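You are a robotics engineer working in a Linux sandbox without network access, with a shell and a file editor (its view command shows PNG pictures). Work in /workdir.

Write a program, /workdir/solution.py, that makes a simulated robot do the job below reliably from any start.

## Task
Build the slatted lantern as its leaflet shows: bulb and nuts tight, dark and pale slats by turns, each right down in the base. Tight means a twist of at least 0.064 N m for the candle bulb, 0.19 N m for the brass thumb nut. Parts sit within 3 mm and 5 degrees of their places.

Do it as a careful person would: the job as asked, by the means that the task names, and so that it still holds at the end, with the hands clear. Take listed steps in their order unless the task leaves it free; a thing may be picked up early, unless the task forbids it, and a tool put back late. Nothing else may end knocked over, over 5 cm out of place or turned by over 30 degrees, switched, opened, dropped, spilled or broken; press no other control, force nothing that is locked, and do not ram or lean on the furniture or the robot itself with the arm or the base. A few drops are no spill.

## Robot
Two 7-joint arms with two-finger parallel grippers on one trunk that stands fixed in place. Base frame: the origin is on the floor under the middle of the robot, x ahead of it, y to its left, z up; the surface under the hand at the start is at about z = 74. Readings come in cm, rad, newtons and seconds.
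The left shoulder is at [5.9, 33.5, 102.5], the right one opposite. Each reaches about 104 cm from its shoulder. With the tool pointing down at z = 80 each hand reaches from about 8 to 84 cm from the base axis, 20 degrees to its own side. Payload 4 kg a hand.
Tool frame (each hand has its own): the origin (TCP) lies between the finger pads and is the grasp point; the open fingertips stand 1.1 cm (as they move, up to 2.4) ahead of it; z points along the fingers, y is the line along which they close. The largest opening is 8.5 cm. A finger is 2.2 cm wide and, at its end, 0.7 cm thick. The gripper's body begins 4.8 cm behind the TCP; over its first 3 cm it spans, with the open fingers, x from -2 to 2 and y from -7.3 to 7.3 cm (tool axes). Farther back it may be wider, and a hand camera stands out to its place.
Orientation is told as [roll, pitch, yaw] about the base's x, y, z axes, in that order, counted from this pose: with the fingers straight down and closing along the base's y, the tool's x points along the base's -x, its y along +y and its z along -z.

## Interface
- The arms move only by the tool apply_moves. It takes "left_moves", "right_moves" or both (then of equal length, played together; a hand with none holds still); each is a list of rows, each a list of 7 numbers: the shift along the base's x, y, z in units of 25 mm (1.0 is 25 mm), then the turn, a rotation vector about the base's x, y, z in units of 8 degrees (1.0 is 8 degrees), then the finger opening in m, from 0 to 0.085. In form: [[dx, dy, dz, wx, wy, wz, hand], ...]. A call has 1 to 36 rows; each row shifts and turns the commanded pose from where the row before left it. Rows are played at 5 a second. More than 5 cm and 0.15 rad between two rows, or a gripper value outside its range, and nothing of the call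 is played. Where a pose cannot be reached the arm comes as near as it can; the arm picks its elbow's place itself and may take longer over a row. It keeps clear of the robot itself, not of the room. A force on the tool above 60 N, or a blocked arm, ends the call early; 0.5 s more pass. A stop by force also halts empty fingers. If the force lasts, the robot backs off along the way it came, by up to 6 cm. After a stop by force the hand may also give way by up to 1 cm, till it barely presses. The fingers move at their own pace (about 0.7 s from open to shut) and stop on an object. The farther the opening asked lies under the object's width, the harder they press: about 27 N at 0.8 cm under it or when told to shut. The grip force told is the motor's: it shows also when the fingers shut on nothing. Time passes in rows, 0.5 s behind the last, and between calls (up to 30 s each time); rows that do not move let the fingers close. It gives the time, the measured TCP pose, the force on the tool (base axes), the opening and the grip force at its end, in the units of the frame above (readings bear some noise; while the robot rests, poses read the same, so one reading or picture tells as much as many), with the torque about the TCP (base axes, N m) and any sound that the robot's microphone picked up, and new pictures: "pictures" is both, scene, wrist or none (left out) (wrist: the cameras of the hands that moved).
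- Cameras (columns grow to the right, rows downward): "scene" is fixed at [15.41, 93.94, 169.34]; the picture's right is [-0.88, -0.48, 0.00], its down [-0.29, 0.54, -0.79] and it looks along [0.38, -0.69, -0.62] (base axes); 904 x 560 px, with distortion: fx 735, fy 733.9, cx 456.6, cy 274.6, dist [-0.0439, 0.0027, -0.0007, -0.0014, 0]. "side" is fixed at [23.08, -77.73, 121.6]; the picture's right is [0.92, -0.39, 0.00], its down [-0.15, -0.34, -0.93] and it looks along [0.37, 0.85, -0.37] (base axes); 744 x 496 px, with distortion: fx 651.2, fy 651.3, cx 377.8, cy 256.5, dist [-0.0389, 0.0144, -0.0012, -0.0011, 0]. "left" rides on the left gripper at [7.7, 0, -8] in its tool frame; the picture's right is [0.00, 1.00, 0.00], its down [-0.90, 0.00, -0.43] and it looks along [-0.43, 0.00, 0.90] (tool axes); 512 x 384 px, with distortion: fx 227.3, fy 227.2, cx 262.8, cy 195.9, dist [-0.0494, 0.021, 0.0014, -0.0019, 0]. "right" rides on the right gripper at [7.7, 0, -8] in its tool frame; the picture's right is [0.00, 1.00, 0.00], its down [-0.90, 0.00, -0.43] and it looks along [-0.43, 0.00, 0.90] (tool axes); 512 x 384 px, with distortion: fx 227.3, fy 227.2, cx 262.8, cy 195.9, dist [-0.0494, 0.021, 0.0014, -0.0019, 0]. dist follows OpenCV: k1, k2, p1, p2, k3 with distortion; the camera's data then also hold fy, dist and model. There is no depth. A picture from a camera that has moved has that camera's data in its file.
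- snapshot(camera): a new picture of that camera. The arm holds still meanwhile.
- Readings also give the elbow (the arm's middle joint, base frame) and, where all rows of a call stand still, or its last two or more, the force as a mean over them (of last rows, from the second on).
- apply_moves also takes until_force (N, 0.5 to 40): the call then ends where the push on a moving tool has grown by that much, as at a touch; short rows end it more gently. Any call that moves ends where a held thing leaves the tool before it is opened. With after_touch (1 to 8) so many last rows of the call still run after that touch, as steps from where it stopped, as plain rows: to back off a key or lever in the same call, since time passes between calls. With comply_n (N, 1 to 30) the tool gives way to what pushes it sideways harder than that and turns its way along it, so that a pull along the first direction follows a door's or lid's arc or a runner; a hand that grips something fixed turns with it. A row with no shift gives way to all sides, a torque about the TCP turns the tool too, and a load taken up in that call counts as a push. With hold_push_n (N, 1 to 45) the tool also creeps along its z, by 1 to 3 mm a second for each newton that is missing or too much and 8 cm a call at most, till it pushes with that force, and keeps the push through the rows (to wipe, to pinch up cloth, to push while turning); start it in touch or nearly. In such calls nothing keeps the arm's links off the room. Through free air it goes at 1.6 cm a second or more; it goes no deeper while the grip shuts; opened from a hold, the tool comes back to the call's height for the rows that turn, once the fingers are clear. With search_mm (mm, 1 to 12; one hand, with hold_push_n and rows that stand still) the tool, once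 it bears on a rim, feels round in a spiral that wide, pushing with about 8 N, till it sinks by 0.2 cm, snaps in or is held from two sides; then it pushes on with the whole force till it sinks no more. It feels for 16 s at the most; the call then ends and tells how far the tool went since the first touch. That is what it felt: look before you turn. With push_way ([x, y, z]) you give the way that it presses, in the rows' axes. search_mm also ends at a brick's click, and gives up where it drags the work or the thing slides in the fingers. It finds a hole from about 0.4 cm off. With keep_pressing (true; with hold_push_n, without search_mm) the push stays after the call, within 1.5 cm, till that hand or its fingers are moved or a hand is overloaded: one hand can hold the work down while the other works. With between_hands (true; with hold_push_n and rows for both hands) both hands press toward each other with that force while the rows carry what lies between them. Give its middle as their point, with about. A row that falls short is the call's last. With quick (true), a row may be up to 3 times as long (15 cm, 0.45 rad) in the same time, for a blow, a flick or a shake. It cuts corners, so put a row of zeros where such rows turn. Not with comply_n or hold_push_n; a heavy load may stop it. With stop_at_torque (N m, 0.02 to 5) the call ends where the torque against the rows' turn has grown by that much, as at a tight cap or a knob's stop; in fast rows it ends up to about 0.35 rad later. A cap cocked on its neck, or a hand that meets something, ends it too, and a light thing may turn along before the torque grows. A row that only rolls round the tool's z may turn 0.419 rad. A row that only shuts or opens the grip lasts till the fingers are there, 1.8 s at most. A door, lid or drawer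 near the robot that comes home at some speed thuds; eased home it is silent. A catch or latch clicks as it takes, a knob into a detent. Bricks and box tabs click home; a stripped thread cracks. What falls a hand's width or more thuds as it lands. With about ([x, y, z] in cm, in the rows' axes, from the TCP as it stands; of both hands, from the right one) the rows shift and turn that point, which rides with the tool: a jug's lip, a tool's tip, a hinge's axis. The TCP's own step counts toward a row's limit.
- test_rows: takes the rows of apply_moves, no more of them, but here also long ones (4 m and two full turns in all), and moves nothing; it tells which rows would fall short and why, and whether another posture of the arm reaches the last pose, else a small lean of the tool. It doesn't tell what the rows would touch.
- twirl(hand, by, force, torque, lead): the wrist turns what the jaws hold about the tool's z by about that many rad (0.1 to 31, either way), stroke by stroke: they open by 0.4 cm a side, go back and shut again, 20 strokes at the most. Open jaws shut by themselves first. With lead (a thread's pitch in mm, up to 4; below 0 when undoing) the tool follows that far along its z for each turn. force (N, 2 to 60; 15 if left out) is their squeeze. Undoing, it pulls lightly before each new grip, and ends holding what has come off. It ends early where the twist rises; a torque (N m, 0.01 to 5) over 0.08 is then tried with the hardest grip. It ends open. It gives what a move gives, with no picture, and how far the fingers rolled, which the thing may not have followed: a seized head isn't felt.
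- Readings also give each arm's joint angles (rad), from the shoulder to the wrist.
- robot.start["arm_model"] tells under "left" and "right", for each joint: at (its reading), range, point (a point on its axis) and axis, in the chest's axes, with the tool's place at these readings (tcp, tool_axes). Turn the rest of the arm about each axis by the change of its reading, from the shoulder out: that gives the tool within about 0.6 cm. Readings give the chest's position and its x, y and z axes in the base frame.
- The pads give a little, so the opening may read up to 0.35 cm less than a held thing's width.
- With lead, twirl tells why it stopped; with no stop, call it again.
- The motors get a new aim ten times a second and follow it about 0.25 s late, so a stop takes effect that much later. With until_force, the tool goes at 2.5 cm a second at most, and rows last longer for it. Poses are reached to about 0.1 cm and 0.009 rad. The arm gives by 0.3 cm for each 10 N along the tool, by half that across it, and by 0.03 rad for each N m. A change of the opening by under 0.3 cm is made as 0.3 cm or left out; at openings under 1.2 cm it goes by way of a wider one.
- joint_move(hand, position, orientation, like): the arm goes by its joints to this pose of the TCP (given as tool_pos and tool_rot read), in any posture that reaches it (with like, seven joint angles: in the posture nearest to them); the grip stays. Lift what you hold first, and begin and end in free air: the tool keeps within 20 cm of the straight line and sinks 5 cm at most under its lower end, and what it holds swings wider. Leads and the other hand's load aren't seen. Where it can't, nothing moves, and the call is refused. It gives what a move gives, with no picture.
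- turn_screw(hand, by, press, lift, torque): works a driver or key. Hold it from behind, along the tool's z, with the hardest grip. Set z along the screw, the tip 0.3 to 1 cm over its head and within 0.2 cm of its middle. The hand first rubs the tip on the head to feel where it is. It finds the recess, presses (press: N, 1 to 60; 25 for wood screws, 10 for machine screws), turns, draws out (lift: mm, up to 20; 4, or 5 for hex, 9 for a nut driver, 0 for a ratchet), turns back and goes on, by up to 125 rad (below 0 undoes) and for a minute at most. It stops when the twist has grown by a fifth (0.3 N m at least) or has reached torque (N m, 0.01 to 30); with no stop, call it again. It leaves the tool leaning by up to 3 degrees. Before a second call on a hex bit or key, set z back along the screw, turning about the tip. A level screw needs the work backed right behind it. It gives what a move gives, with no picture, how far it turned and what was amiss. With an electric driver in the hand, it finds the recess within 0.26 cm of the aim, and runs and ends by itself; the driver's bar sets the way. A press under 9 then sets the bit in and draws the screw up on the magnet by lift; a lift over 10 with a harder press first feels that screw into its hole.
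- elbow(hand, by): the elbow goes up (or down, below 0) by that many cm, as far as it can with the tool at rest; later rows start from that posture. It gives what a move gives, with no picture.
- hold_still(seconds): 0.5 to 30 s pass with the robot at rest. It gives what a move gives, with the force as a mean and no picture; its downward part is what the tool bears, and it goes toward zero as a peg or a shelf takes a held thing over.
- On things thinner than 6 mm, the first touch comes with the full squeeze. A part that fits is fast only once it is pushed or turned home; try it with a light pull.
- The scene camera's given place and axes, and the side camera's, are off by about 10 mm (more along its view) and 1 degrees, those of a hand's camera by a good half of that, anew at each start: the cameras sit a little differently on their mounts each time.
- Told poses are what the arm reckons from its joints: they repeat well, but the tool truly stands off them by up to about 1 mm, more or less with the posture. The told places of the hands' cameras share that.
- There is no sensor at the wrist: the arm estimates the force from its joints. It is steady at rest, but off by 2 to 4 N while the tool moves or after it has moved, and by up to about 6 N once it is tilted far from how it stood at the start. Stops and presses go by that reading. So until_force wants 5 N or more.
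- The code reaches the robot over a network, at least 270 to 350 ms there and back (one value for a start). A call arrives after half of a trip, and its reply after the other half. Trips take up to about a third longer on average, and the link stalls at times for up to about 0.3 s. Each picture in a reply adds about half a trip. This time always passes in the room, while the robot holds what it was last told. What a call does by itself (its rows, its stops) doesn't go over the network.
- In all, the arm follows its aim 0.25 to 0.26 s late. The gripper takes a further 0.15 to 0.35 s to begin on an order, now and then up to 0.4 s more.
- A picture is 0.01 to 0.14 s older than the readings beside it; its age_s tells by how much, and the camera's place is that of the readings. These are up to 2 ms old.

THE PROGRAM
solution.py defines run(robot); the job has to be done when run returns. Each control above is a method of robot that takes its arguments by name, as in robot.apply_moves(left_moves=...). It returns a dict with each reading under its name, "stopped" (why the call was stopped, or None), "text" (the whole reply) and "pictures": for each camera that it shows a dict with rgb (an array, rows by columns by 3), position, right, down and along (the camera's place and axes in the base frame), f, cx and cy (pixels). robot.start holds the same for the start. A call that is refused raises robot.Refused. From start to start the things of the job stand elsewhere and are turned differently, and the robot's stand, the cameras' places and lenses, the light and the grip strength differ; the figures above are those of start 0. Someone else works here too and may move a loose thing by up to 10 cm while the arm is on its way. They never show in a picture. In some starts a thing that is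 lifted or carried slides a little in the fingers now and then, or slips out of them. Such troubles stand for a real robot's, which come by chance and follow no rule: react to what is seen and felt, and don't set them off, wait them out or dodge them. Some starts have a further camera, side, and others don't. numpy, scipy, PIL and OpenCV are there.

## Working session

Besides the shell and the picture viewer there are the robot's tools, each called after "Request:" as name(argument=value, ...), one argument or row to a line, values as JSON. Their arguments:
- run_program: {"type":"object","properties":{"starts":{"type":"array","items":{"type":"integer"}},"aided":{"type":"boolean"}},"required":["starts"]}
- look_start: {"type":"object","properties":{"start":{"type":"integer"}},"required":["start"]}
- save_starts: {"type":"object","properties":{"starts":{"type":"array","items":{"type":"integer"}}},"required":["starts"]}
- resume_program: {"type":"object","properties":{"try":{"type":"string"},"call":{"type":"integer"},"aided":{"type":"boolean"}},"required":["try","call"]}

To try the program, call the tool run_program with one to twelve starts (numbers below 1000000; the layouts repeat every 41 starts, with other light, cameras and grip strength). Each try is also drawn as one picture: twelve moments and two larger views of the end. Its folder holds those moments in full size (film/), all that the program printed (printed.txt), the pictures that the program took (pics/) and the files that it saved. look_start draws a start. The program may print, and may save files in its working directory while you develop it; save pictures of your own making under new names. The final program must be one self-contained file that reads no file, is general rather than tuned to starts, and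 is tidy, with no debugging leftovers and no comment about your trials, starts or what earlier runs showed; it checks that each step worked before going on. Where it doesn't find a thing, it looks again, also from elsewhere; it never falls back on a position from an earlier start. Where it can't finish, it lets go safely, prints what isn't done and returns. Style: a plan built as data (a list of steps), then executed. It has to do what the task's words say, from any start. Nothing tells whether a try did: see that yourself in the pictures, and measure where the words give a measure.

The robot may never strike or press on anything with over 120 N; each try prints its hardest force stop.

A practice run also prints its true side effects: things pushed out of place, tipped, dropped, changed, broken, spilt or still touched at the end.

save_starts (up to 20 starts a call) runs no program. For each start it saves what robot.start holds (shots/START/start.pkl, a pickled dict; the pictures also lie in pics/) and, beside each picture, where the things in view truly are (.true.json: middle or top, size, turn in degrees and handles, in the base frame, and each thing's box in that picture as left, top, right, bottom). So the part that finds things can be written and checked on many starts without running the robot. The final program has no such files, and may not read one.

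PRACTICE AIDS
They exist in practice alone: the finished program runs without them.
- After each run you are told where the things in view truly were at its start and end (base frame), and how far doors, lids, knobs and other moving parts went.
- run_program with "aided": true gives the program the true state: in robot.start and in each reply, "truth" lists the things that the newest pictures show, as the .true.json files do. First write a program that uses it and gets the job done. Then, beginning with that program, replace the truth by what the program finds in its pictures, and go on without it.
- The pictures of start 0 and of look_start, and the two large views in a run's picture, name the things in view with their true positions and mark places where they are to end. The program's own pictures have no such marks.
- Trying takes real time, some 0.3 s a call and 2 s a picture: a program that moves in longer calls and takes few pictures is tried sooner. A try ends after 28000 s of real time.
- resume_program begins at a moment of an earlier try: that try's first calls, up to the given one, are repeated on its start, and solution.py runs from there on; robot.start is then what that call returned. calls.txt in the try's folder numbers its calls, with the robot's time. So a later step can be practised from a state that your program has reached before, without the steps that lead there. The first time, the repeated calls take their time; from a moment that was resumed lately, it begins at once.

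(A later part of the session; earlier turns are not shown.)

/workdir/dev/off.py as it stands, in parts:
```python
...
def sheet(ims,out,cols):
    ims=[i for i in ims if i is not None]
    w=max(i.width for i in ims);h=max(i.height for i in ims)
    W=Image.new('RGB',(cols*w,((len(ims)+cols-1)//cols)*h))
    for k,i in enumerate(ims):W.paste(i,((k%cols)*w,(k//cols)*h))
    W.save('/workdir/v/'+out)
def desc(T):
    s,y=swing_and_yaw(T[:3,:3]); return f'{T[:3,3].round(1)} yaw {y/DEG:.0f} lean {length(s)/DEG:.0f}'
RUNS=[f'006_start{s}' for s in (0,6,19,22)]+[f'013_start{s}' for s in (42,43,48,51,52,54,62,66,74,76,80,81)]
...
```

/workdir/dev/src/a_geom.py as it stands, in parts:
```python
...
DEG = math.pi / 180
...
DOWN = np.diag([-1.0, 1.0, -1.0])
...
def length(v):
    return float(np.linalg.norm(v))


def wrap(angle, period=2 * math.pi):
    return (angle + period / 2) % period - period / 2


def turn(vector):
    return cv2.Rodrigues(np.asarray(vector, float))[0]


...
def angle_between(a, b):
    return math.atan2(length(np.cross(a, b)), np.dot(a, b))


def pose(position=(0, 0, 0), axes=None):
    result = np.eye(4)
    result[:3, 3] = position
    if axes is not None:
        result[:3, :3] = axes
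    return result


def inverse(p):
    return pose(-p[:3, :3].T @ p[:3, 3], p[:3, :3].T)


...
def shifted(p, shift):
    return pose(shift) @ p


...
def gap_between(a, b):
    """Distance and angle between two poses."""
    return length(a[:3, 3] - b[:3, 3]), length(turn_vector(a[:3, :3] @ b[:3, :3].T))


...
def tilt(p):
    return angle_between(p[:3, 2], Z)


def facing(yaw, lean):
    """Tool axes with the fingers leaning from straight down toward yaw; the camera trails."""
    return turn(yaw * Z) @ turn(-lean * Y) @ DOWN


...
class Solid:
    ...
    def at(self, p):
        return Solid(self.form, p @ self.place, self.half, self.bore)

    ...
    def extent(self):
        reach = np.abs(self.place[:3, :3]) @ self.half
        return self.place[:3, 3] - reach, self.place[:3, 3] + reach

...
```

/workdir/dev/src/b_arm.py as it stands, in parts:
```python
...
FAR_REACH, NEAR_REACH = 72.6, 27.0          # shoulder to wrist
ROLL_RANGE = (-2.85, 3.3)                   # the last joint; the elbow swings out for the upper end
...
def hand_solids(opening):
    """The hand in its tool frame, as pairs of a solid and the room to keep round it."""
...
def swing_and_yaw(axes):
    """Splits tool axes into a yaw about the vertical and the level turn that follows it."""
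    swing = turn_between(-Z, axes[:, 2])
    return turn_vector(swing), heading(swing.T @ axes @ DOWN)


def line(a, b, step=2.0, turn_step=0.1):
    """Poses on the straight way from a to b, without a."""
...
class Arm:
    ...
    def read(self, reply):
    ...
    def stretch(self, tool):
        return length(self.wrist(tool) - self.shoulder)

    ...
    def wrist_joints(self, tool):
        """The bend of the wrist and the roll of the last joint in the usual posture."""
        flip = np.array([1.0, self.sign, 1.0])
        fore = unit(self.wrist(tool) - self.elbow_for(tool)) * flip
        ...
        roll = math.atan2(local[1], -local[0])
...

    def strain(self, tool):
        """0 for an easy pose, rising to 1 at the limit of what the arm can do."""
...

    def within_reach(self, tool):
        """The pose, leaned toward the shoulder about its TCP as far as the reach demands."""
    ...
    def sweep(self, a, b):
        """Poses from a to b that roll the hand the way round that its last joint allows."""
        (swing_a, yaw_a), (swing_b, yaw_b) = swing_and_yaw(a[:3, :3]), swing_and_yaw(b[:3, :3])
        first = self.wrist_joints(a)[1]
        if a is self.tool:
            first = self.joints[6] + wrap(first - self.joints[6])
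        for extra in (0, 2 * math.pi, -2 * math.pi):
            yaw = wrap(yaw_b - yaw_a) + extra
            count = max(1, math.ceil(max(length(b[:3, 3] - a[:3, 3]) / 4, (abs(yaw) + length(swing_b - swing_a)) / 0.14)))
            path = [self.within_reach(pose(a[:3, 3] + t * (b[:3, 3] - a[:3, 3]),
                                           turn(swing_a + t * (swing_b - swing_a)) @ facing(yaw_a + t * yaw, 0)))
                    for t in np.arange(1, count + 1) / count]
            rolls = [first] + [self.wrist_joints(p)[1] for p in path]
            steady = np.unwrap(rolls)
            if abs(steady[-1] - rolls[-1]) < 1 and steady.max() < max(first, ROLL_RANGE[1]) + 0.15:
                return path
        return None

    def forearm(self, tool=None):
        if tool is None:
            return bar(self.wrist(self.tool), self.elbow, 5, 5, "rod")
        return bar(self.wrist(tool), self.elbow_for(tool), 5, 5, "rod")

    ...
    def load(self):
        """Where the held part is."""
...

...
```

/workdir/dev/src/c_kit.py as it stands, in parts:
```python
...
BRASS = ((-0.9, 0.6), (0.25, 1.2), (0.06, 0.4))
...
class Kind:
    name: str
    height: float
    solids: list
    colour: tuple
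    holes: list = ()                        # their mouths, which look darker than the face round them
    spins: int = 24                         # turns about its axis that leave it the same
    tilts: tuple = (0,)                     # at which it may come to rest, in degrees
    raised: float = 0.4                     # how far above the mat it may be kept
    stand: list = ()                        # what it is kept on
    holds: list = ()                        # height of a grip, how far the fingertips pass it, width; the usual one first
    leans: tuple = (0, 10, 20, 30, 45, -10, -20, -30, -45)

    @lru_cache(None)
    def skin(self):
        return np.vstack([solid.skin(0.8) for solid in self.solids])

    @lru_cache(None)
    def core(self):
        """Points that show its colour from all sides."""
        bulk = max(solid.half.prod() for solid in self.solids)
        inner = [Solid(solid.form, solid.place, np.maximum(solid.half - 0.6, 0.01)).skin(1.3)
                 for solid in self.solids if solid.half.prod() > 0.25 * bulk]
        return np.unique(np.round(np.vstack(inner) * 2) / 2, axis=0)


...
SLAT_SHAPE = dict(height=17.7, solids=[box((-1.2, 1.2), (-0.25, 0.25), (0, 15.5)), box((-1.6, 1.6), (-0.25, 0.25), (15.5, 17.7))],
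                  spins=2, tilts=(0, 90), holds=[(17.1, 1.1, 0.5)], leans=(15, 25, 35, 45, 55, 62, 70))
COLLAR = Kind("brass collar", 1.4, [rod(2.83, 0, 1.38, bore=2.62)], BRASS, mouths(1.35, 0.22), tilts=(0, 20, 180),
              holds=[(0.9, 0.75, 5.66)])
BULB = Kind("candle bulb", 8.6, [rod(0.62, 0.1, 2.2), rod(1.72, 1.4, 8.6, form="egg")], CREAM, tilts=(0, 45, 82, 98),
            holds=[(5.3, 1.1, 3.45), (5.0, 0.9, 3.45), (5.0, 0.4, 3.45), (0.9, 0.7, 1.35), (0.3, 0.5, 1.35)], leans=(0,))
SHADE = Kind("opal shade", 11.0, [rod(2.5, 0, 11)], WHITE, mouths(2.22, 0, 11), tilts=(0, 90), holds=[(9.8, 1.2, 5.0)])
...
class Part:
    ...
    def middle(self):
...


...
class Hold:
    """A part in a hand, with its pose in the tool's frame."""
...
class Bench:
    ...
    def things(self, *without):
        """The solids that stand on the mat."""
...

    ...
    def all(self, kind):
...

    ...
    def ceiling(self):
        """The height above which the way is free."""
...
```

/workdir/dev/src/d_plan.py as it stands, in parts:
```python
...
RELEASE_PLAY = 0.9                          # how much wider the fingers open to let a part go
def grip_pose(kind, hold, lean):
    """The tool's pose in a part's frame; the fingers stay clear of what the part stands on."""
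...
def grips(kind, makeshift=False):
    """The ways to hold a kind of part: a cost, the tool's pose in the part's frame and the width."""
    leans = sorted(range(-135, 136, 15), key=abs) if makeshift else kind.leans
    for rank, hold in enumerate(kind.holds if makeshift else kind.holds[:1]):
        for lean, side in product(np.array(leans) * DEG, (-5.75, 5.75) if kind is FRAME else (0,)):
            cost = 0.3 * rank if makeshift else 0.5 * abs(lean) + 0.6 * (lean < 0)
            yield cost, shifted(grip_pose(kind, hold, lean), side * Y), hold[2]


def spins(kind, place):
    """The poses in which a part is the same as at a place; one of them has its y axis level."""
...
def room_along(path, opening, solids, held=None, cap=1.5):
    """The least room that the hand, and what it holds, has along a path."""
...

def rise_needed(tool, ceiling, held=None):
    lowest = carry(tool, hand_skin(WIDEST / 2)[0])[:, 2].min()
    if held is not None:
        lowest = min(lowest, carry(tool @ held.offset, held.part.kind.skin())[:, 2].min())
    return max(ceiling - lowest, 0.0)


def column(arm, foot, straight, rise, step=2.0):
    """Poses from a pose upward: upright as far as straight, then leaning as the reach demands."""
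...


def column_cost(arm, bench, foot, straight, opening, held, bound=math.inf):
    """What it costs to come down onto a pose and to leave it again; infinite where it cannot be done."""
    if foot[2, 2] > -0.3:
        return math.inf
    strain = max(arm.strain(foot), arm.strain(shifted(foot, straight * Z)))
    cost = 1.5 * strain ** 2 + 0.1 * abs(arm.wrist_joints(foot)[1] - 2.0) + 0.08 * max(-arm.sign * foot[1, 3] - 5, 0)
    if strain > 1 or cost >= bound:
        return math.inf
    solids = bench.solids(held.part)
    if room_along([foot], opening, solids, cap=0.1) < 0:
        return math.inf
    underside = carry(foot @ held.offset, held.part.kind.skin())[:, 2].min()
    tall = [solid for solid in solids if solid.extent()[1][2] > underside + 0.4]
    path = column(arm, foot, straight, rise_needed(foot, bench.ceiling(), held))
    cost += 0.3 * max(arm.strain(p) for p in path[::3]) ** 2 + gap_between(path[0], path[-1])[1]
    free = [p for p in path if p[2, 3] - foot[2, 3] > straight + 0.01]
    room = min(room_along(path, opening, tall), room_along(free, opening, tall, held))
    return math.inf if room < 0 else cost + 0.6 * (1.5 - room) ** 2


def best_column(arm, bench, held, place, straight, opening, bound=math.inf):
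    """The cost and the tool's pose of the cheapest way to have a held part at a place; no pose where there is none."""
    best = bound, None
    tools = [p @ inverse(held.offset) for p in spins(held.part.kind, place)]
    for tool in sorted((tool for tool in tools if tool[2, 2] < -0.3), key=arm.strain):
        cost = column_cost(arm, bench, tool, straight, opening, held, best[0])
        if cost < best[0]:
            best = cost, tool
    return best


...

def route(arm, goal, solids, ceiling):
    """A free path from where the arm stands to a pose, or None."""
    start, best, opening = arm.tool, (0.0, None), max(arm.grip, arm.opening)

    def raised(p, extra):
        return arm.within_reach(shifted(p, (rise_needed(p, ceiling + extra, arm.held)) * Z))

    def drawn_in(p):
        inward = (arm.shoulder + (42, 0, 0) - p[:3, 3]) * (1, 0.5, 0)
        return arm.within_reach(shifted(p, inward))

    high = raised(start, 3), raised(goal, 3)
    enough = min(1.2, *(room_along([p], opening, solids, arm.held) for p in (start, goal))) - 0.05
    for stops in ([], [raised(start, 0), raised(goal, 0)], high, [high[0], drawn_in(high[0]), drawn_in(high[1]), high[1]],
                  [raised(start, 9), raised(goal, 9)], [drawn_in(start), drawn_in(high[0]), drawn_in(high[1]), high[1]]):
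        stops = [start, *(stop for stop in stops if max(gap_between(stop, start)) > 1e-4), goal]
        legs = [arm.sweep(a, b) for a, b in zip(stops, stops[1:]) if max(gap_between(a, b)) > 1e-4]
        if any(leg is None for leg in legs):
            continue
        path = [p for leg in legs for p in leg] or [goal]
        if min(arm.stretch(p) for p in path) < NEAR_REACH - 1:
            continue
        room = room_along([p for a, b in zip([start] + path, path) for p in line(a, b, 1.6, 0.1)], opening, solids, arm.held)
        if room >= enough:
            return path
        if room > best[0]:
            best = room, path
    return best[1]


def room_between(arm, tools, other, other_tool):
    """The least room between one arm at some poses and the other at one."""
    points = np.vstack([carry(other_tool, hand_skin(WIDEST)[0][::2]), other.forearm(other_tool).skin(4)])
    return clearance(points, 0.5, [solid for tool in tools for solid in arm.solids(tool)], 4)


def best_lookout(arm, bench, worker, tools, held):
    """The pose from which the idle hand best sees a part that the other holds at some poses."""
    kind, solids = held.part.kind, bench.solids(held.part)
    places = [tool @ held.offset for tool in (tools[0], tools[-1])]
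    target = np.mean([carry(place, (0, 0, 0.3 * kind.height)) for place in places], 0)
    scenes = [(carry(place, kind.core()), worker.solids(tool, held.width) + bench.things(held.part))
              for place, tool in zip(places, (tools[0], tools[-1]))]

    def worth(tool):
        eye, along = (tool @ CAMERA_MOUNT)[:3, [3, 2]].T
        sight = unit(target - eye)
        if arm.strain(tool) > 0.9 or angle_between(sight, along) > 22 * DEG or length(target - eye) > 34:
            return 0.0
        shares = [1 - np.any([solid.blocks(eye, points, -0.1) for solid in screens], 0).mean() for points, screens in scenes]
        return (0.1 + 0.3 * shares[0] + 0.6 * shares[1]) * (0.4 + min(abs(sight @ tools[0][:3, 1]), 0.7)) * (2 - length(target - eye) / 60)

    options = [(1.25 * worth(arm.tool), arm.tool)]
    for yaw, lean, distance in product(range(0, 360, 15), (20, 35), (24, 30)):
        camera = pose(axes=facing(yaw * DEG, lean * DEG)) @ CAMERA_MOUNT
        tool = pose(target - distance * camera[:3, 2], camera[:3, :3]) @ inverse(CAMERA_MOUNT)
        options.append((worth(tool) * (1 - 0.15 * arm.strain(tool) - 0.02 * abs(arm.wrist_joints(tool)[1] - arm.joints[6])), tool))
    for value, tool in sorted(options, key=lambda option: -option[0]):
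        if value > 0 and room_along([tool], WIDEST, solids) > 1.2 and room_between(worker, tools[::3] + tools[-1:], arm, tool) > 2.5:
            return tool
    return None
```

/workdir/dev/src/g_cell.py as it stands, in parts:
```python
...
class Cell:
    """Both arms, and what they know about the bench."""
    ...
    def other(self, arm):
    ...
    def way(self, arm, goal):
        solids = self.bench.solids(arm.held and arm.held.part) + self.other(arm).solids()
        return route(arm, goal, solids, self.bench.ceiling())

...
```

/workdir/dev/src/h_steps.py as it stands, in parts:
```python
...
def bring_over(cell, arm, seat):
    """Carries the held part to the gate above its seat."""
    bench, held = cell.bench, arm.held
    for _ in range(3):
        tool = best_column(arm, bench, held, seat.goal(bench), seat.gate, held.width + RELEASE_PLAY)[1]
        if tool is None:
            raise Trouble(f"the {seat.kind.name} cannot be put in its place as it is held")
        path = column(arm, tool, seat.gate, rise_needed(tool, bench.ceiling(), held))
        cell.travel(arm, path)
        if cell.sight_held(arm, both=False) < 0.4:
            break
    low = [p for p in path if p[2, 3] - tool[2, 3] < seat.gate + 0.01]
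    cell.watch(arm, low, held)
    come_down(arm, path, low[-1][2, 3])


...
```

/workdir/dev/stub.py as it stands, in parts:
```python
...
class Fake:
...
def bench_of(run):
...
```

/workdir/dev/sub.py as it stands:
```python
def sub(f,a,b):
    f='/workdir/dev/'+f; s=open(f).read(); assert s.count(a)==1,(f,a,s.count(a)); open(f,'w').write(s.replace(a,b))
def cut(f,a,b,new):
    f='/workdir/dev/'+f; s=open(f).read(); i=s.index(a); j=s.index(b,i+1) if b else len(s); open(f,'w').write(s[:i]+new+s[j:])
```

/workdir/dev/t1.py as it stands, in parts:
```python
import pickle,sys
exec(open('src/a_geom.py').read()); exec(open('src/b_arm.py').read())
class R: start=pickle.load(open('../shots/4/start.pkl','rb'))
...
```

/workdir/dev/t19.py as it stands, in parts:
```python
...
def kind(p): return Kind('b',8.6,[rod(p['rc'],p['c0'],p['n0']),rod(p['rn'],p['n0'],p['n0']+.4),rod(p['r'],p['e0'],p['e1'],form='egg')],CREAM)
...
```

```bash
cd /workdir/dev; python - <<'E'
from sub import *
sub('src/c_kit.py','''the usual one first
''','''the usual ones first
    usual: int = 1
''')
sub('src/c_kit.py','holds=[(17.1, 1.1, 0.5)], leans=(15, 25, 35, 45, 55, 62, 70))','holds=[(17.3, 0.9, 0.5), (17.5, 0.3, 0.5)], usual=2, leans=(15, 25, 35, 45, 55, 59, 63, 67))')
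sub('src/d_plan.py','kind.holds if makeshift else kind.holds[:1]','kind.holds if makeshift else kind.holds[:kind.usual]')
sub('src/d_plan.py','cost = 0.3 * rank if makeshift else 0.5 * abs(lean) + 0.6 * (lean < 0)','cost = 0.3 * rank if makeshift else 0.6 * rank + 0.5 * abs(lean) + 0.6 * (lean < 0)')
sub('src/d_plan.py','def column_cost(arm, bench, foot, straight, opening, held, bound=math.inf):','def column_cost(arm, bench, foot, straight, opening, held, bound, leeway):')
sub('src/d_plan.py','if strain > 1 or','if strain > 1 + leeway or')
sub('src/d_plan.py','opening, solids, cap=0.1) < 0:','opening, solids, cap=0.1) < -leeway:')
sub('src/d_plan.py','if room < 0 else','if room < -leeway else')
sub('src/d_plan.py','straight, opening, bound=math.inf):','straight, opening, bound=math.inf, leeway=0.0):')
sub('src/d_plan.py','opening, held, best[0])','opening, held, best[0], leeway)')
sub('src/h_steps.py','seat.gate, held.width + RELEASE_PLAY)[1]','seat.gate, held.width + RELEASE_PLAY, leeway=0.13)[1]')
cut('src/b_arm.py','        for extra in (0, 2','    def forearm','''        for pace, extra in product((1, 0.5, 2), (0, 2 * math.pi, -2 * math.pi)):
            yaw = wrap(yaw_b - yaw_a) + extra
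            count = max(1, math.ceil(max(length(b[:3, 3] - a[:3, 3]) / 4, (abs(yaw) + length(swing_b - swing_a)) / 0.14)))
            path = [self.within_reach(pose(a[:3, 3] + t ** pace * (b[:3, 3] - a[:3, 3]),
                                           turn(swing_a + t ** pace * (swing_b - swing_a)) @ facing(yaw_a + t * yaw, 0)))
                    for t in np.arange(1, count + 1) / count]
            rolls = [first] + [self.wrist_joints(p)[1] for p in path]
            steady = np.unwrap(rolls)
            if abs(steady[-1] - rolls[-1]) < 1 and min(first, ROLL_RANGE[0]) - 0.15 < steady.min() <= steady.max() < max(first, ROLL_RANGE[1]) + 0.15:
                return path
        return None

''')
s=open('src/d_plan.py').read()
i=s.index('def room_between'); j=s.index('def best_lookout'); rb=s[i:j]; s=s[:i]+s[j:]
s=s.replace('def rise_needed',rb+'def rise_needed'); open('src/d_plan.py','w').write(s)
cut('src/d_plan.py','def route(','def best_lookout','''def route(arm, goal, bench, other):
    """A path from where the arm stands to a pose that keeps clear of the things and of the other arm, or None."""
    start, best, opening = arm.tool, (0.0, None), max(arm.grip, arm.opening)
    solids = bench.solids(arm.held and arm.held.part)

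    def raised(p, extra):
        return arm.within_reach(shifted(p, rise_needed(p, bench.ceiling() + extra, arm.held) * Z))

    def drawn_in(p):
        return arm.within_reach(shifted(p, (arm.shoulder + (42, 0, 0) - p[:3, 3]) * (1, 0.5, 0)))

    def room(path):
        apart = room_between(arm, path[::3], other, other.tool)
        return min(room_along(path, opening, solids, arm.held), room_along(path, opening, other.solids(), arm.held, 3) / 2, apart / 2)

    high, back = (raised(start, 3), raised(goal, 3)), arm.within_reach(start @ pose(-7 * Z))
    aside = [arm.within_reach(shifted(p, 12 * arm.sign * Y)) for p in high]
    enough = min(1.2, room([start]), room([goal])) - 0.05
    for stops in ([], [raised(start, 0), raised(goal, 0)], high, [aside[0], aside[1], high[1]], [aside[0], aside[1]],
                  [high[0], drawn_in(high[0]), drawn_in(high[1]), high[1]], [raised(start, 9), raised(goal, 9)],
                  [back, drawn_in(high[0]), drawn_in(high[1]), high[1]], [drawn_in(start), drawn_in(high[0]), drawn_in(high[1]), high[1]]):
        stops = [start, *(stop for stop in stops if max(gap_between(stop, start)) > 1e-4), goal]
        legs = [arm.sweep(a, b) for a, b in zip(stops, stops[1:]) if max(gap_between(a, b)) > 1e-4]
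        if any(leg is None for leg in legs):
            continue
        path = [p for leg in legs for p in leg] or [goal]
        if min(arm.stretch(p) for p in path) < NEAR_REACH - 1:
            continue
        least = room([p for a, b in zip([start] + path, path) for p in line(a, b, 1.6, 0.1)])
        if least >= enough:
            return path
        if least > best[0]:
            best = least, path
    return best[1]


''')
sub('src/g_cell.py','''        solids = self.bench.solids(arm.held and arm.held.part) + self.other(arm).solids()
        return route(arm, goal, solids, self.bench.ceiling())''','''        return route(arm, goal, self.bench, self.other(arm))''')
E
export OMP_NUM_THREADS=1 OPENBLAS_NUM_THREADS=1; (python stub.py 0 6 19 22 42 43 48 51 skip > o1.txt 2>&1 &); python stub.py 52 54 62 66 74 76 80 81 skip > o2.txt 2>&1; sleep 10; grep -h -B3 "TROUBLE\|!!\|Error" o1.txt o2.txt | cut -c1-160 | head -50;  grep -h "TOTAL\|=====" o1.txt o2.txt | tr '\n' ' '; grep -A2 "slat into" o2.txt | grep pick | awk '{print $2,$(NF-4)}' | sort | uniq -c
```

```text
TOTAL 1583 435 180
===== 013_start48 [67.03  0.91 77.51]
  collar over the socket
  TROUBLE the brass collar cannot be taken as it lies
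--
===== 013_start62 [67.03 -3.84 77.57]
  collar over the socket
    pick left [75.8 12.1 77.4] yaw 15 lean 10 open 7.46 cost 1.56
   !! reach right [ 51.8 -33.6 102.4] yaw 7 lean 1 55.1 -3.39
   !! reach right [ 53.  -32.3 102. ] yaw 13 lean 2 56.0 -3.27
   !! reach right [ 54.2 -31.1 101.6] yaw 20 lean 4 56.9 -3.16
--
===== 013_start74 [67.12 -9.11 77.51]
  collar over the socket
    pick left [75.7  6.8 77.5] yaw 15 lean 20 open 7.46 cost 1.33
   !! reach right [ 49.8 -38.6 104.6] yaw 7 lean 1 55.1 -3.27
   !! reach right [ 51.2 -37.4 104. ] yaw 13 lean 2 55.9 -3.16
--
===== 013_start80 [66.94 -8.89 77.57]
  collar over the socket
    pick left [75.6  6.9 77.5] yaw 30 lean 20 open 7.46 cost 1.58
   !! reach right [ 50.5 -37.7 104.4] yaw 7 lean 1 55.4 -3.29
   !! reach right [ 51.8 -36.5 103.9] yaw 13 lean 2 56.2 -3.18
===== 006_start0 [67.04  1.06 77.53] TOTAL 1582 415 180 ===== 006_start6 [67.1   0.95 77.48] TOTAL 1586 418 180 ===== 006_start19 [66.98  1.03 77.59] TOTAL 1570 415 179 ===== 006_start22 [67.01 10.96 77.55] TOTAL 1562 417 180 ===== 013_start42 [67.09  0.84 77.62] TOTAL 1559 414 180 ===== 013_start43 [66.96  5.92 77.57] TOTAL 1583 435 180 ===== 013_start48 [67.03  0.91 77.51] ===== 013_start51 [67.08 -9.13 77.47] TOTAL 1541 412 179 ===== 013_start52 [67.1   0.96 77.47] TOTAL 1571 416 180 ===== 013_start54 [67.01 11.07 77.5 ] TOTAL 1557 411 176 ===== 013_start62 [67.03 -3.84 77.57] TOTAL 1556 432 180 ===== 013_start66 [67.09 -3.89 77.53] TOTAL 1558 431 180 ===== 013_start74 [67.12 -9.11 77.51] TOTAL 1537 410 180 ===== 013_start76 [67.02 11.01 77.61] TOTAL 1588 421 180 ===== 013_start80 [66.94 -8.89 77.57] TOTAL 1542 413 180 ===== 013_start81 [66.97  0.89 77.78] TOTAL 1572 417 180       2 left 25
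      4 left 67
      8 right 15
      1 right 16
      1 right 24
     13 right 25
      8 right 26
      1 right 34
     10 right 35
      2 right 45
      2 right 55
      7 right 59
      4 right 63
      1 right 67
```

```bash
cd /workdir/dev; cat > t25.py <<'E'
exec(open('stub.py').read().split("if __name__")[0])
import matplotlib
E
python -c "import matplotlib" 2>&1; cat > top.py <<'E'
def top_view(b,cx,cy,half=14,scale=18,hands=()):
    im=Image.new('RGB',(2*half*scale,)*2,(150,170,185)); d=ImageDraw.Draw(im)
    S=[(s,(200,170,120)) for s in b.surroundings[2:]+b.things(*b.parts)]+[(s,(230,200,40) if p.kind.colour is BRASS else (240,240,230) if p.kind in(BULB,SHADE) else (90,60,40)) for p in b.parts for s in p.solids()]
    S+=[(s.at(T),(40,40,200)) for T,op in hands for s,_ in hand_solids(op)[:12]]
    for s,c in sorted(S,key=lambda x:x[0].extent()[1][2]):
        P=s.skin(0.3)[:,:2]; px=np.c_[(cy-P[:,1]+half)*scale,(cx-P[:,0]+half)*scale].astype(np.float32)
        d.polygon([tuple(p) for p in cv2.convexHull(px)[:,0]],fill=None if c[2]==200 else c,outline=(0,0,0) if c[2]!=200 else c)
    y=(cx-b.mat.extent()[0][0]+half)*scale; d.line([0,y,im.width,y],fill=(255,0,0))
    return im
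E
cat > t25.py <<'E'
exec(open('stub.py').read().split("if __name__")[0]); exec(open('top.py').read())
ims=[]
for run in RUNS:
    b=bench_of(run); q=b.all(BULB)[0]
    if tilt(q.place)>.1: ims.append(top_view(b,*q.middle()[:2],12,15)); ImageDraw.Draw(ims[-1]).text((3,3),f'{run} tilt {tilt(q.place)/DEG:.0f} z {q.middle()[2]:.1f}',fill=(0,0,0))
b=bench_of('013_start48'); q=b.all(COLLAR)[0]; ims.append(top_view(b,*q.middle()[:2],12,15)); print(q.place)
sheet(ims,'top.png',4)
E
python t25.py
```

```text
Traceback (most recent call last):
  File "<string>", line 1, in <module>
    import matplotlib
ModuleNotFoundError: No module named 'matplotlib'
[[ 1.    0.    0.   76.15]
 [ 0.    1.    0.   16.93]
 [ 0.    0.    1.   75.11]
 [ 0.    0.    0.    1.  ]]
```

View /workdir/v/top.png

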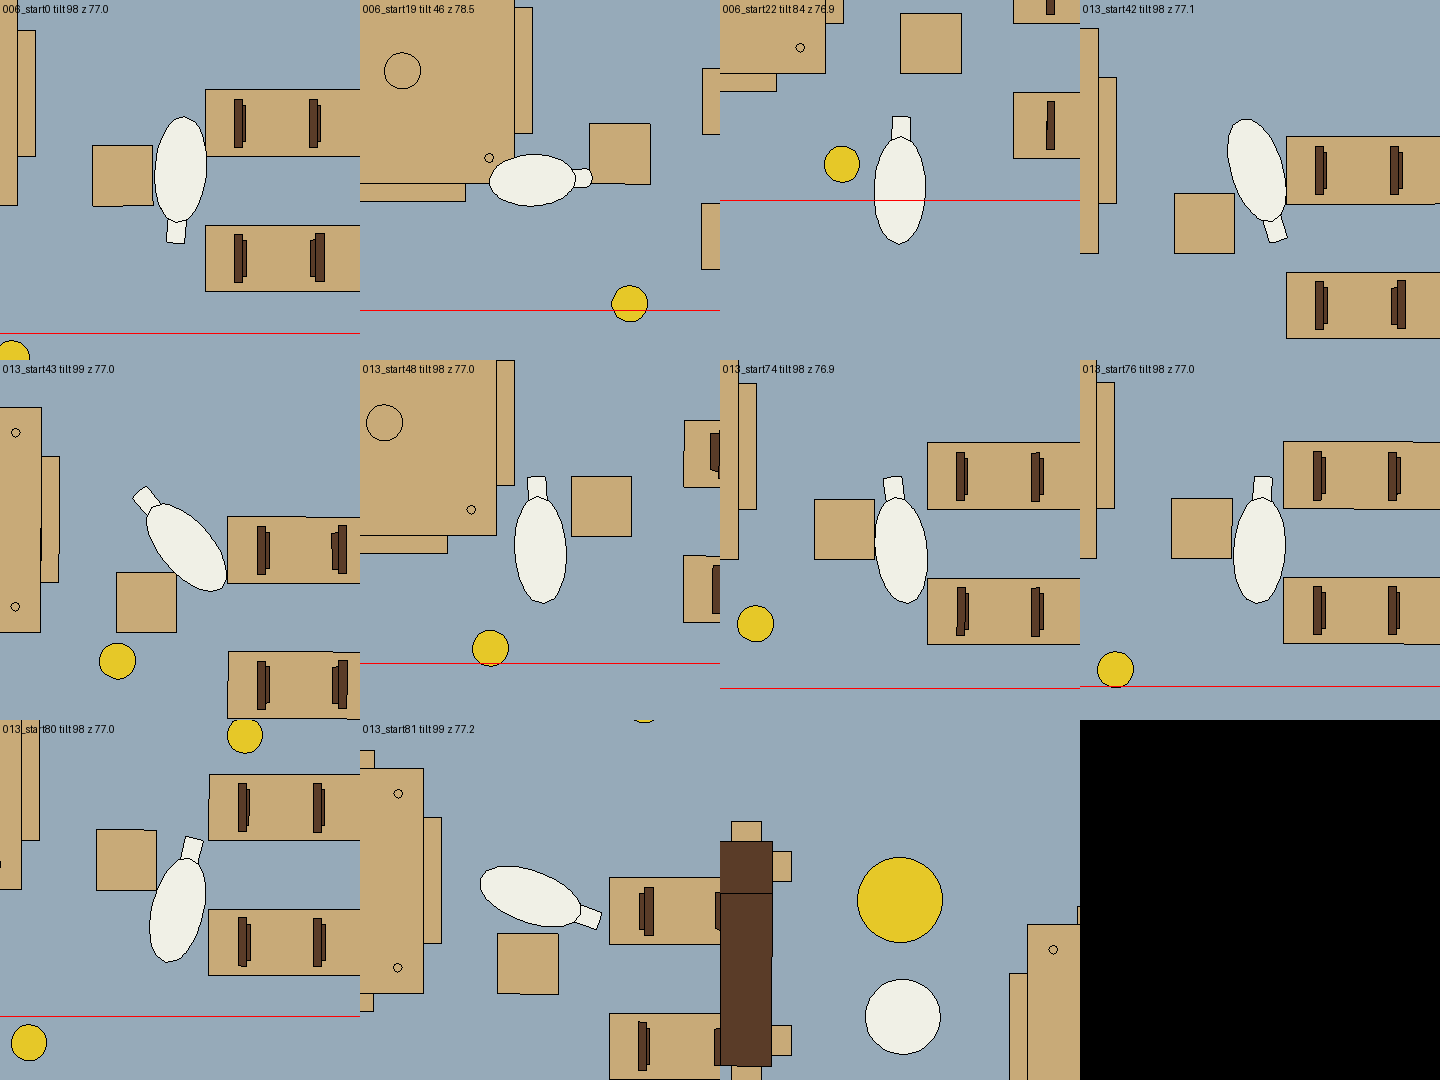

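```bash
cd /workdir/dev; export OMP_NUM_THREADS=1 OPENBLAS_NUM_THREADS=1; cat > t26.py <<'E'
exec(open('stub.py').read().split("if __name__")[0])
for run in RUNS:
    s=int(run.split('start')[1]); r=Fake(pickle.load(open(f'/workdir/shots/{s%41%40}/start.pkl','rb'))); cell=Cell(r); b=cell.bench=bench_of(run)
    q=b.all(BULB)[0]
    if s==48:
        c=b.all(COLLAR)[0]
        for cost,grip,w in grips(COLLAR):
            for arm in cell.arms:
                res=[]
                for p in spins(COLLAR,c.place):
                    T=p@grip
                    if arm.strain(T)<1: res.append((round(min(room_along([t],w+.7,b.solids(c)) for t in column(arm,T,2.4,18)),2),round(swing_and_yaw(T[:3,:3])[1]/DEG)))
                print('collar',arm.side,desc(grip),sorted(res)[-3:])
    if tilt(q.place)<.1: continue
    t0=time.time(); found=[]
    for cost,grip,w in grips(BULB,True):
        for arm in cell.arms[1:]:
            c,T=best_column(arm,b,Hold(q,inverse(grip),w),q.place,2.4,w+0.7)
            if T is not None: found.append((round(c,1),round(cost/.3),round(angle_between(grip[:3,2],-Z)/DEG*np.sign(grip[0,2])),round(tilt(T@pose(axes=DOWN))/DEG)))
    print(run,'%.0f s'%(time.time()-t0),sorted(found)[:12])
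E
python t26.py | sed 's/np.float64//g'
```

```text
006_start0 1 s [((1.1), 4, 105, 45), ((1.1), 4, 120, 60), ((1.4), 3, 105, 45), ((1.4), 4, 90, 17), ((1.5), 3, 120, 60), ((1.6), 4, -105, 16), ((1.6), 4, -90, 17), ((1.7), 4, -120, 26)]
006_start19 2 s [((0.7), 1, 60, 38), ((0.7), 2, 60, 38), ((0.8), 0, 75, 48), ((0.8), 1, 75, 48), ((0.8), 2, 45, 32), ((0.8), 2, 75, 58), ((0.9), 0, -45, 21), ((0.9), 0, 60, 38), ((0.9), 1, -45, 21), ((0.9), 1, 45, 32), ((0.9), 2, -45, 21), ((1.0), 0, 45, 32)]
006_start22 1 s [(0.0, 4, -90, 6), ((0.0), 4, -75, 9), ((0.1), 3, -90, 6), ((0.1), 3, -75, 9), ((0.1), 4, -60, 24), ((0.3), 3, 90, 6), ((0.3), 4, -45, 39), ((0.3), 4, 75, 9), ((0.3), 4, 90, 6), ((0.4), 3, -60, 24), ((0.4), 4, 60, 24), ((0.5), 2, -45, 41)]
013_start42 1 s [((0.6), 4, 135, 63), ((0.9), 4, -135, 63), ((1.2), 4, 105, 30), ((1.2), 4, 120, 60), ((1.3), 3, 135, 53), ((1.5), 4, -105, 16), ((1.6), 3, -135, 53)]
013_start43 1 s [((0.2), 4, -90, 17), ((0.4), 4, 75, 28), ((0.4), 4, 90, 9), ((0.6), 3, -90, 17), ((0.6), 3, 75, 28), ((0.6), 4, -75, 38), ((0.7), 3, 90, 9), ((0.8), 3, -105, 16), ((1.3), 3, -75, 38), ((1.3), 4, -105, 16)]
collar left [0.  0.  2.1] yaw 0 lean 0 [((0.26), -45), ((0.26), 45), ((0.26), 135)]
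collar right [0.  0.  2.1] yaw 0 lean 0 []
collar left [-0.2  0.   2.3] yaw 0 lean 10 [((-0.54), 45), ((-0.45), 30), ((-0.14), -30)]
collar right [-0.2  0.   2.3] yaw 0 lean 10 []
collar left [-0.4  0.   2.4] yaw 0 lean 20 [((-1.2), 15), ((-1.13), 30), ((-1.05), -90)]
collar right [-0.4  0.   2.4] yaw 0 lean 20 []
collar left [-0.6  0.   2.4] yaw 0 lean 30 [((-1.95), 0), ((-1.53), -75), ((-0.94), -90)]
collar right [-0.6  0.   2.4] yaw 0 lean 30 [((-2.56), 60), ((-2.29), 30), ((-2.09), 15)]
collar left [-0.8  0.   2.3] yaw 0 lean 45 [((-2.26), -60), ((-1.26), -75), ((-0.94), -90)]
collar right [-0.8  0.   2.3] yaw 0 lean 45 [((-2.49), 0), ((-2.44), 30), ((-1.42), 75)]
collar left [0.2 0.  2.3] yaw 0 lean 10 [((-0.61), 135), ((-0.54), -135), ((-0.53), 150)]
collar right [0.2 0.  2.3] yaw 0 lean 10 []
collar left [0.4 0.  2.4] yaw 0 lean 20 [((-1.35), 150), ((-1.13), -150), ((-1.05), 90)]
collar right [0.4 0.  2.4] yaw 0 lean 20 []
collar left [0.6 0.  2.4] yaw 0 lean 30 [((-2.29), -150), ((-1.53), 105), ((-0.94), 90)]
collar right [0.6 0.  2.4] yaw 0 lean 30 [((-2.68), -135), ((-2.56), -120), ((-2.29), -150)]
collar left [0.8 0.  2.3] yaw 0 lean 45 [((-2.26), 120), ((-1.26), 105), ((-0.45), 90)]
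collar right [0.8 0.  2.3] yaw 0 lean 45 [((-2.57), -120), ((-2.44), -150), ((-1.35), -105)]
013_start48 1 s [((0.8), 4, -105, 16), ((0.9), 4, -90, 17), ((1.0), 4, 105, 16), ((1.1), 3, -105, 16), ((1.1), 4, 90, 17), ((1.2), 3, -90, 17), ((1.3), 2, -75, 27), ((1.3), 2, -45, 53), ((1.3), 3, -60, 38), ((1.3), 3, 105, 16), ((1.4), 3, 90, 17), ((1.4), 4, -45, 53)]
013_start74 1 s []
013_start76 1 s []
013_start80 1 s []
013_start81 1 s []
```

```bash
cd /workdir/dev; export OMP_NUM_THREADS=1 OPENBLAS_NUM_THREADS=1; cat > t27.py <<'E'
exec(open('stub.py').read().split("if __name__")[0])
H=[(5.0,.4,3.45),(5.0,0.0,3.45),(6.2,.4,3.25),(3.8,.4,3.25),(7.0,.4,2.9),(0.6,.5,1.35),(0.2,.4,1.35),(-0.3,.4,1.35),(-0.6,.4,1.35)]
for run in RUNS:
    s=int(run.split('start')[1])
    if s not in (74,76,80,81,0,42): continue
    r=Fake(pickle.load(open(f'/workdir/shots/{s%41%40}/start.pkl','rb'))); cell=Cell(r); b=cell.bench=bench_of(run)
    q=b.all(BULB)[0]; arm=cell.arms[1]; S=b.solids(q); print(run)
    for h in H:
        res=[]
        for lean in range(-135,136,15):
            g=grip_pose(BULB,h,lean*DEG)
            for p in spins(BULB,q.place):
                T=p@g
                if T[2,2]<-.3 and arm.strain(T)<1:
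                    r0=room_along([T],h[2]+.7,S)
                    if r0>-.4: res.append((round(float(min(r0,room_along(column(arm,T,2.4,18),h[2]+.7,S))),2),lean,round(tilt(T@pose(axes=DOWN))/DEG)))
        print('   ',h,sorted(res)[::-1][:5])
E
python t27.py | sed 's/np.float64//g'
```

```text
006_start0
    (5.0, 0.4, 3.45) []
    (5.0, 0.0, 3.45) []
    (6.2, 0.4, 3.25) []
    (3.8, 0.4, 3.25) []
    (7.0, 0.4, 2.9) []
    (0.6, 0.5, 1.35) [(0.25, 120, 60), (0.19, 105, 45), (0.07, 105, 30), (0.04, 90, 17), (0.04, -90, 17)]
    (0.2, 0.4, 1.35) [(0.37, 120, 60), (0.15, 105, 30), (0.11, 120, 47), (0.11, 105, 45), (0.08, 105, 16)]
    (-0.3, 0.4, 1.35) [(0.44, 120, 60), (0.18, 105, 30), (0.16, 105, 45), (0.15, 120, 47), (0.11, 105, 16)]
    (-0.6, 0.4, 1.35) [(0.48, 120, 60), (0.32, 105, 45), (0.21, 105, 30), (0.17, 120, 47), (0.13, 135, 63)]
013_start42
    (5.0, 0.4, 3.45) []
    (5.0, 0.0, 3.45) []
    (6.2, 0.4, 3.25) []
    (3.8, 0.4, 3.25) []
    (7.0, 0.4, 2.9) [(-0.27, 90, 17), (-0.3, -90, 8), (-0.31, 105, 16), (-0.31, -105, 16), (-0.35, 90, 31)]
    (0.6, 0.5, 1.35) [(0.16, -105, 16), (0.03, 135, 53), (0.03, -135, 53), (0.01, 105, 30), (-0.02, 135, 63)]
    (0.2, 0.4, 1.35) [(0.12, 105, 30), (0.08, 135, 63), (0.08, -135, 63), (0.07, 120, 47), (0.07, -120, 47)]
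    (-0.3, 0.4, 1.35) [(0.49, 120, 60), (0.49, -120, 60), (0.47, 120, 47), (0.47, -120, 47), (0.28, 105, 30)]
    (-0.6, 0.4, 1.35) [(0.4, 105, 30), (0.38, 120, 47), (0.38, -120, 47), (0.33, 105, 45), (0.3, 120, 60)]
013_start74
    (5.0, 0.4, 3.45) []
    (5.0, 0.0, 3.45) []
    (6.2, 0.4, 3.25) []
    (3.8, 0.4, 3.25) []
    (7.0, 0.4, 2.9) []
    (0.6, 0.5, 1.35) [(-0.32, 105, 16), (-0.32, -105, 16), (-0.34, 75, 27), (-0.34, -75, 27), (-0.37, 60, 40)]
    (0.2, 0.4, 1.35) [(-0.04, 90, 17), (-0.04, -90, 17), (-0.05, 105, 16), (-0.05, 75, 27), (-0.05, -75, 27)]
    (-0.3, 0.4, 1.35) [(0.44, 105, 16), (0.44, -105, 16), (0.28, 90, 17), (0.28, -90, 17), (0.23, 75, 27)]
    (-0.6, 0.4, 1.35) [(0.49, 105, 16), (0.49, -105, 16), (0.34, -75, 37), (0.27, 75, 27), (0.27, -75, 27)]
013_start76
    (5.0, 0.4, 3.45) []
    (5.0, 0.0, 3.45) []
    (6.2, 0.4, 3.25) []
    (3.8, 0.4, 3.25) []
    (7.0, 0.4, 2.9) []
    (0.6, 0.5, 1.35) []
    (0.2, 0.4, 1.35) [(-0.37, 90, 31)]
    (-0.3, 0.4, 1.35) [(-0.37, 90, 31), (-0.37, -90, 31)]
    (-0.6, 0.4, 1.35) [(-0.28, 75, 50), (-0.36, 90, 31)]
013_start80
    (5.0, 0.4, 3.45) []
    (5.0, 0.0, 3.45) [(-0.38, 60, 48), (-0.38, -60, 48)]
    (6.2, 0.4, 3.25) []
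    (3.8, 0.4, 3.25) []
    (7.0, 0.4, 2.9) [(-0.18, 60, 41), (-0.18, -60, 41), (-0.19, 75, 27), (-0.19, -75, 27), (-0.26, 90, 17)]
    (0.6, 0.5, 1.35) [(-0.3, 45, 55), (-0.3, -45, 55), (-0.31, 60, 41), (-0.31, -60, 41), (-0.32, 105, 30)]
    (0.2, 0.4, 1.35) [(-0.2, 60, 41), (-0.2, -60, 41), (-0.25, 45, 55), (-0.25, -45, 55), (-0.3, 75, 38)]
    (-0.3, 0.4, 1.35) [(-0.36, -75, 38), (-0.38, -60, 48)]
    (-0.6, 0.4, 1.35) [(-0.34, -60, 48)]
013_start81
    (5.0, 0.4, 3.45) [(-0.53, -105, 16)]
    (5.0, 0.0, 3.45) [(-0.51, -105, 16)]
    (6.2, 0.4, 3.25) [(-0.18, 90, 9), (-0.18, -105, 16), (-0.18, -105, 6), (-0.37, -90, 9)]
    (3.8, 0.4, 3.25) []
    (7.0, 0.4, 2.9) [(0.27, 90, 9), (0.17, -105, 6)]
    (0.6, 0.5, 1.35) [(-0.37, 105, 59)]
    (0.2, 0.4, 1.35) [(-0.25, 75, 38), (-0.41, -105, 59)]
    (-0.3, 0.4, 1.35) []
    (-0.6, 0.4, 1.35) [(-0.36, 60, 49)]
```

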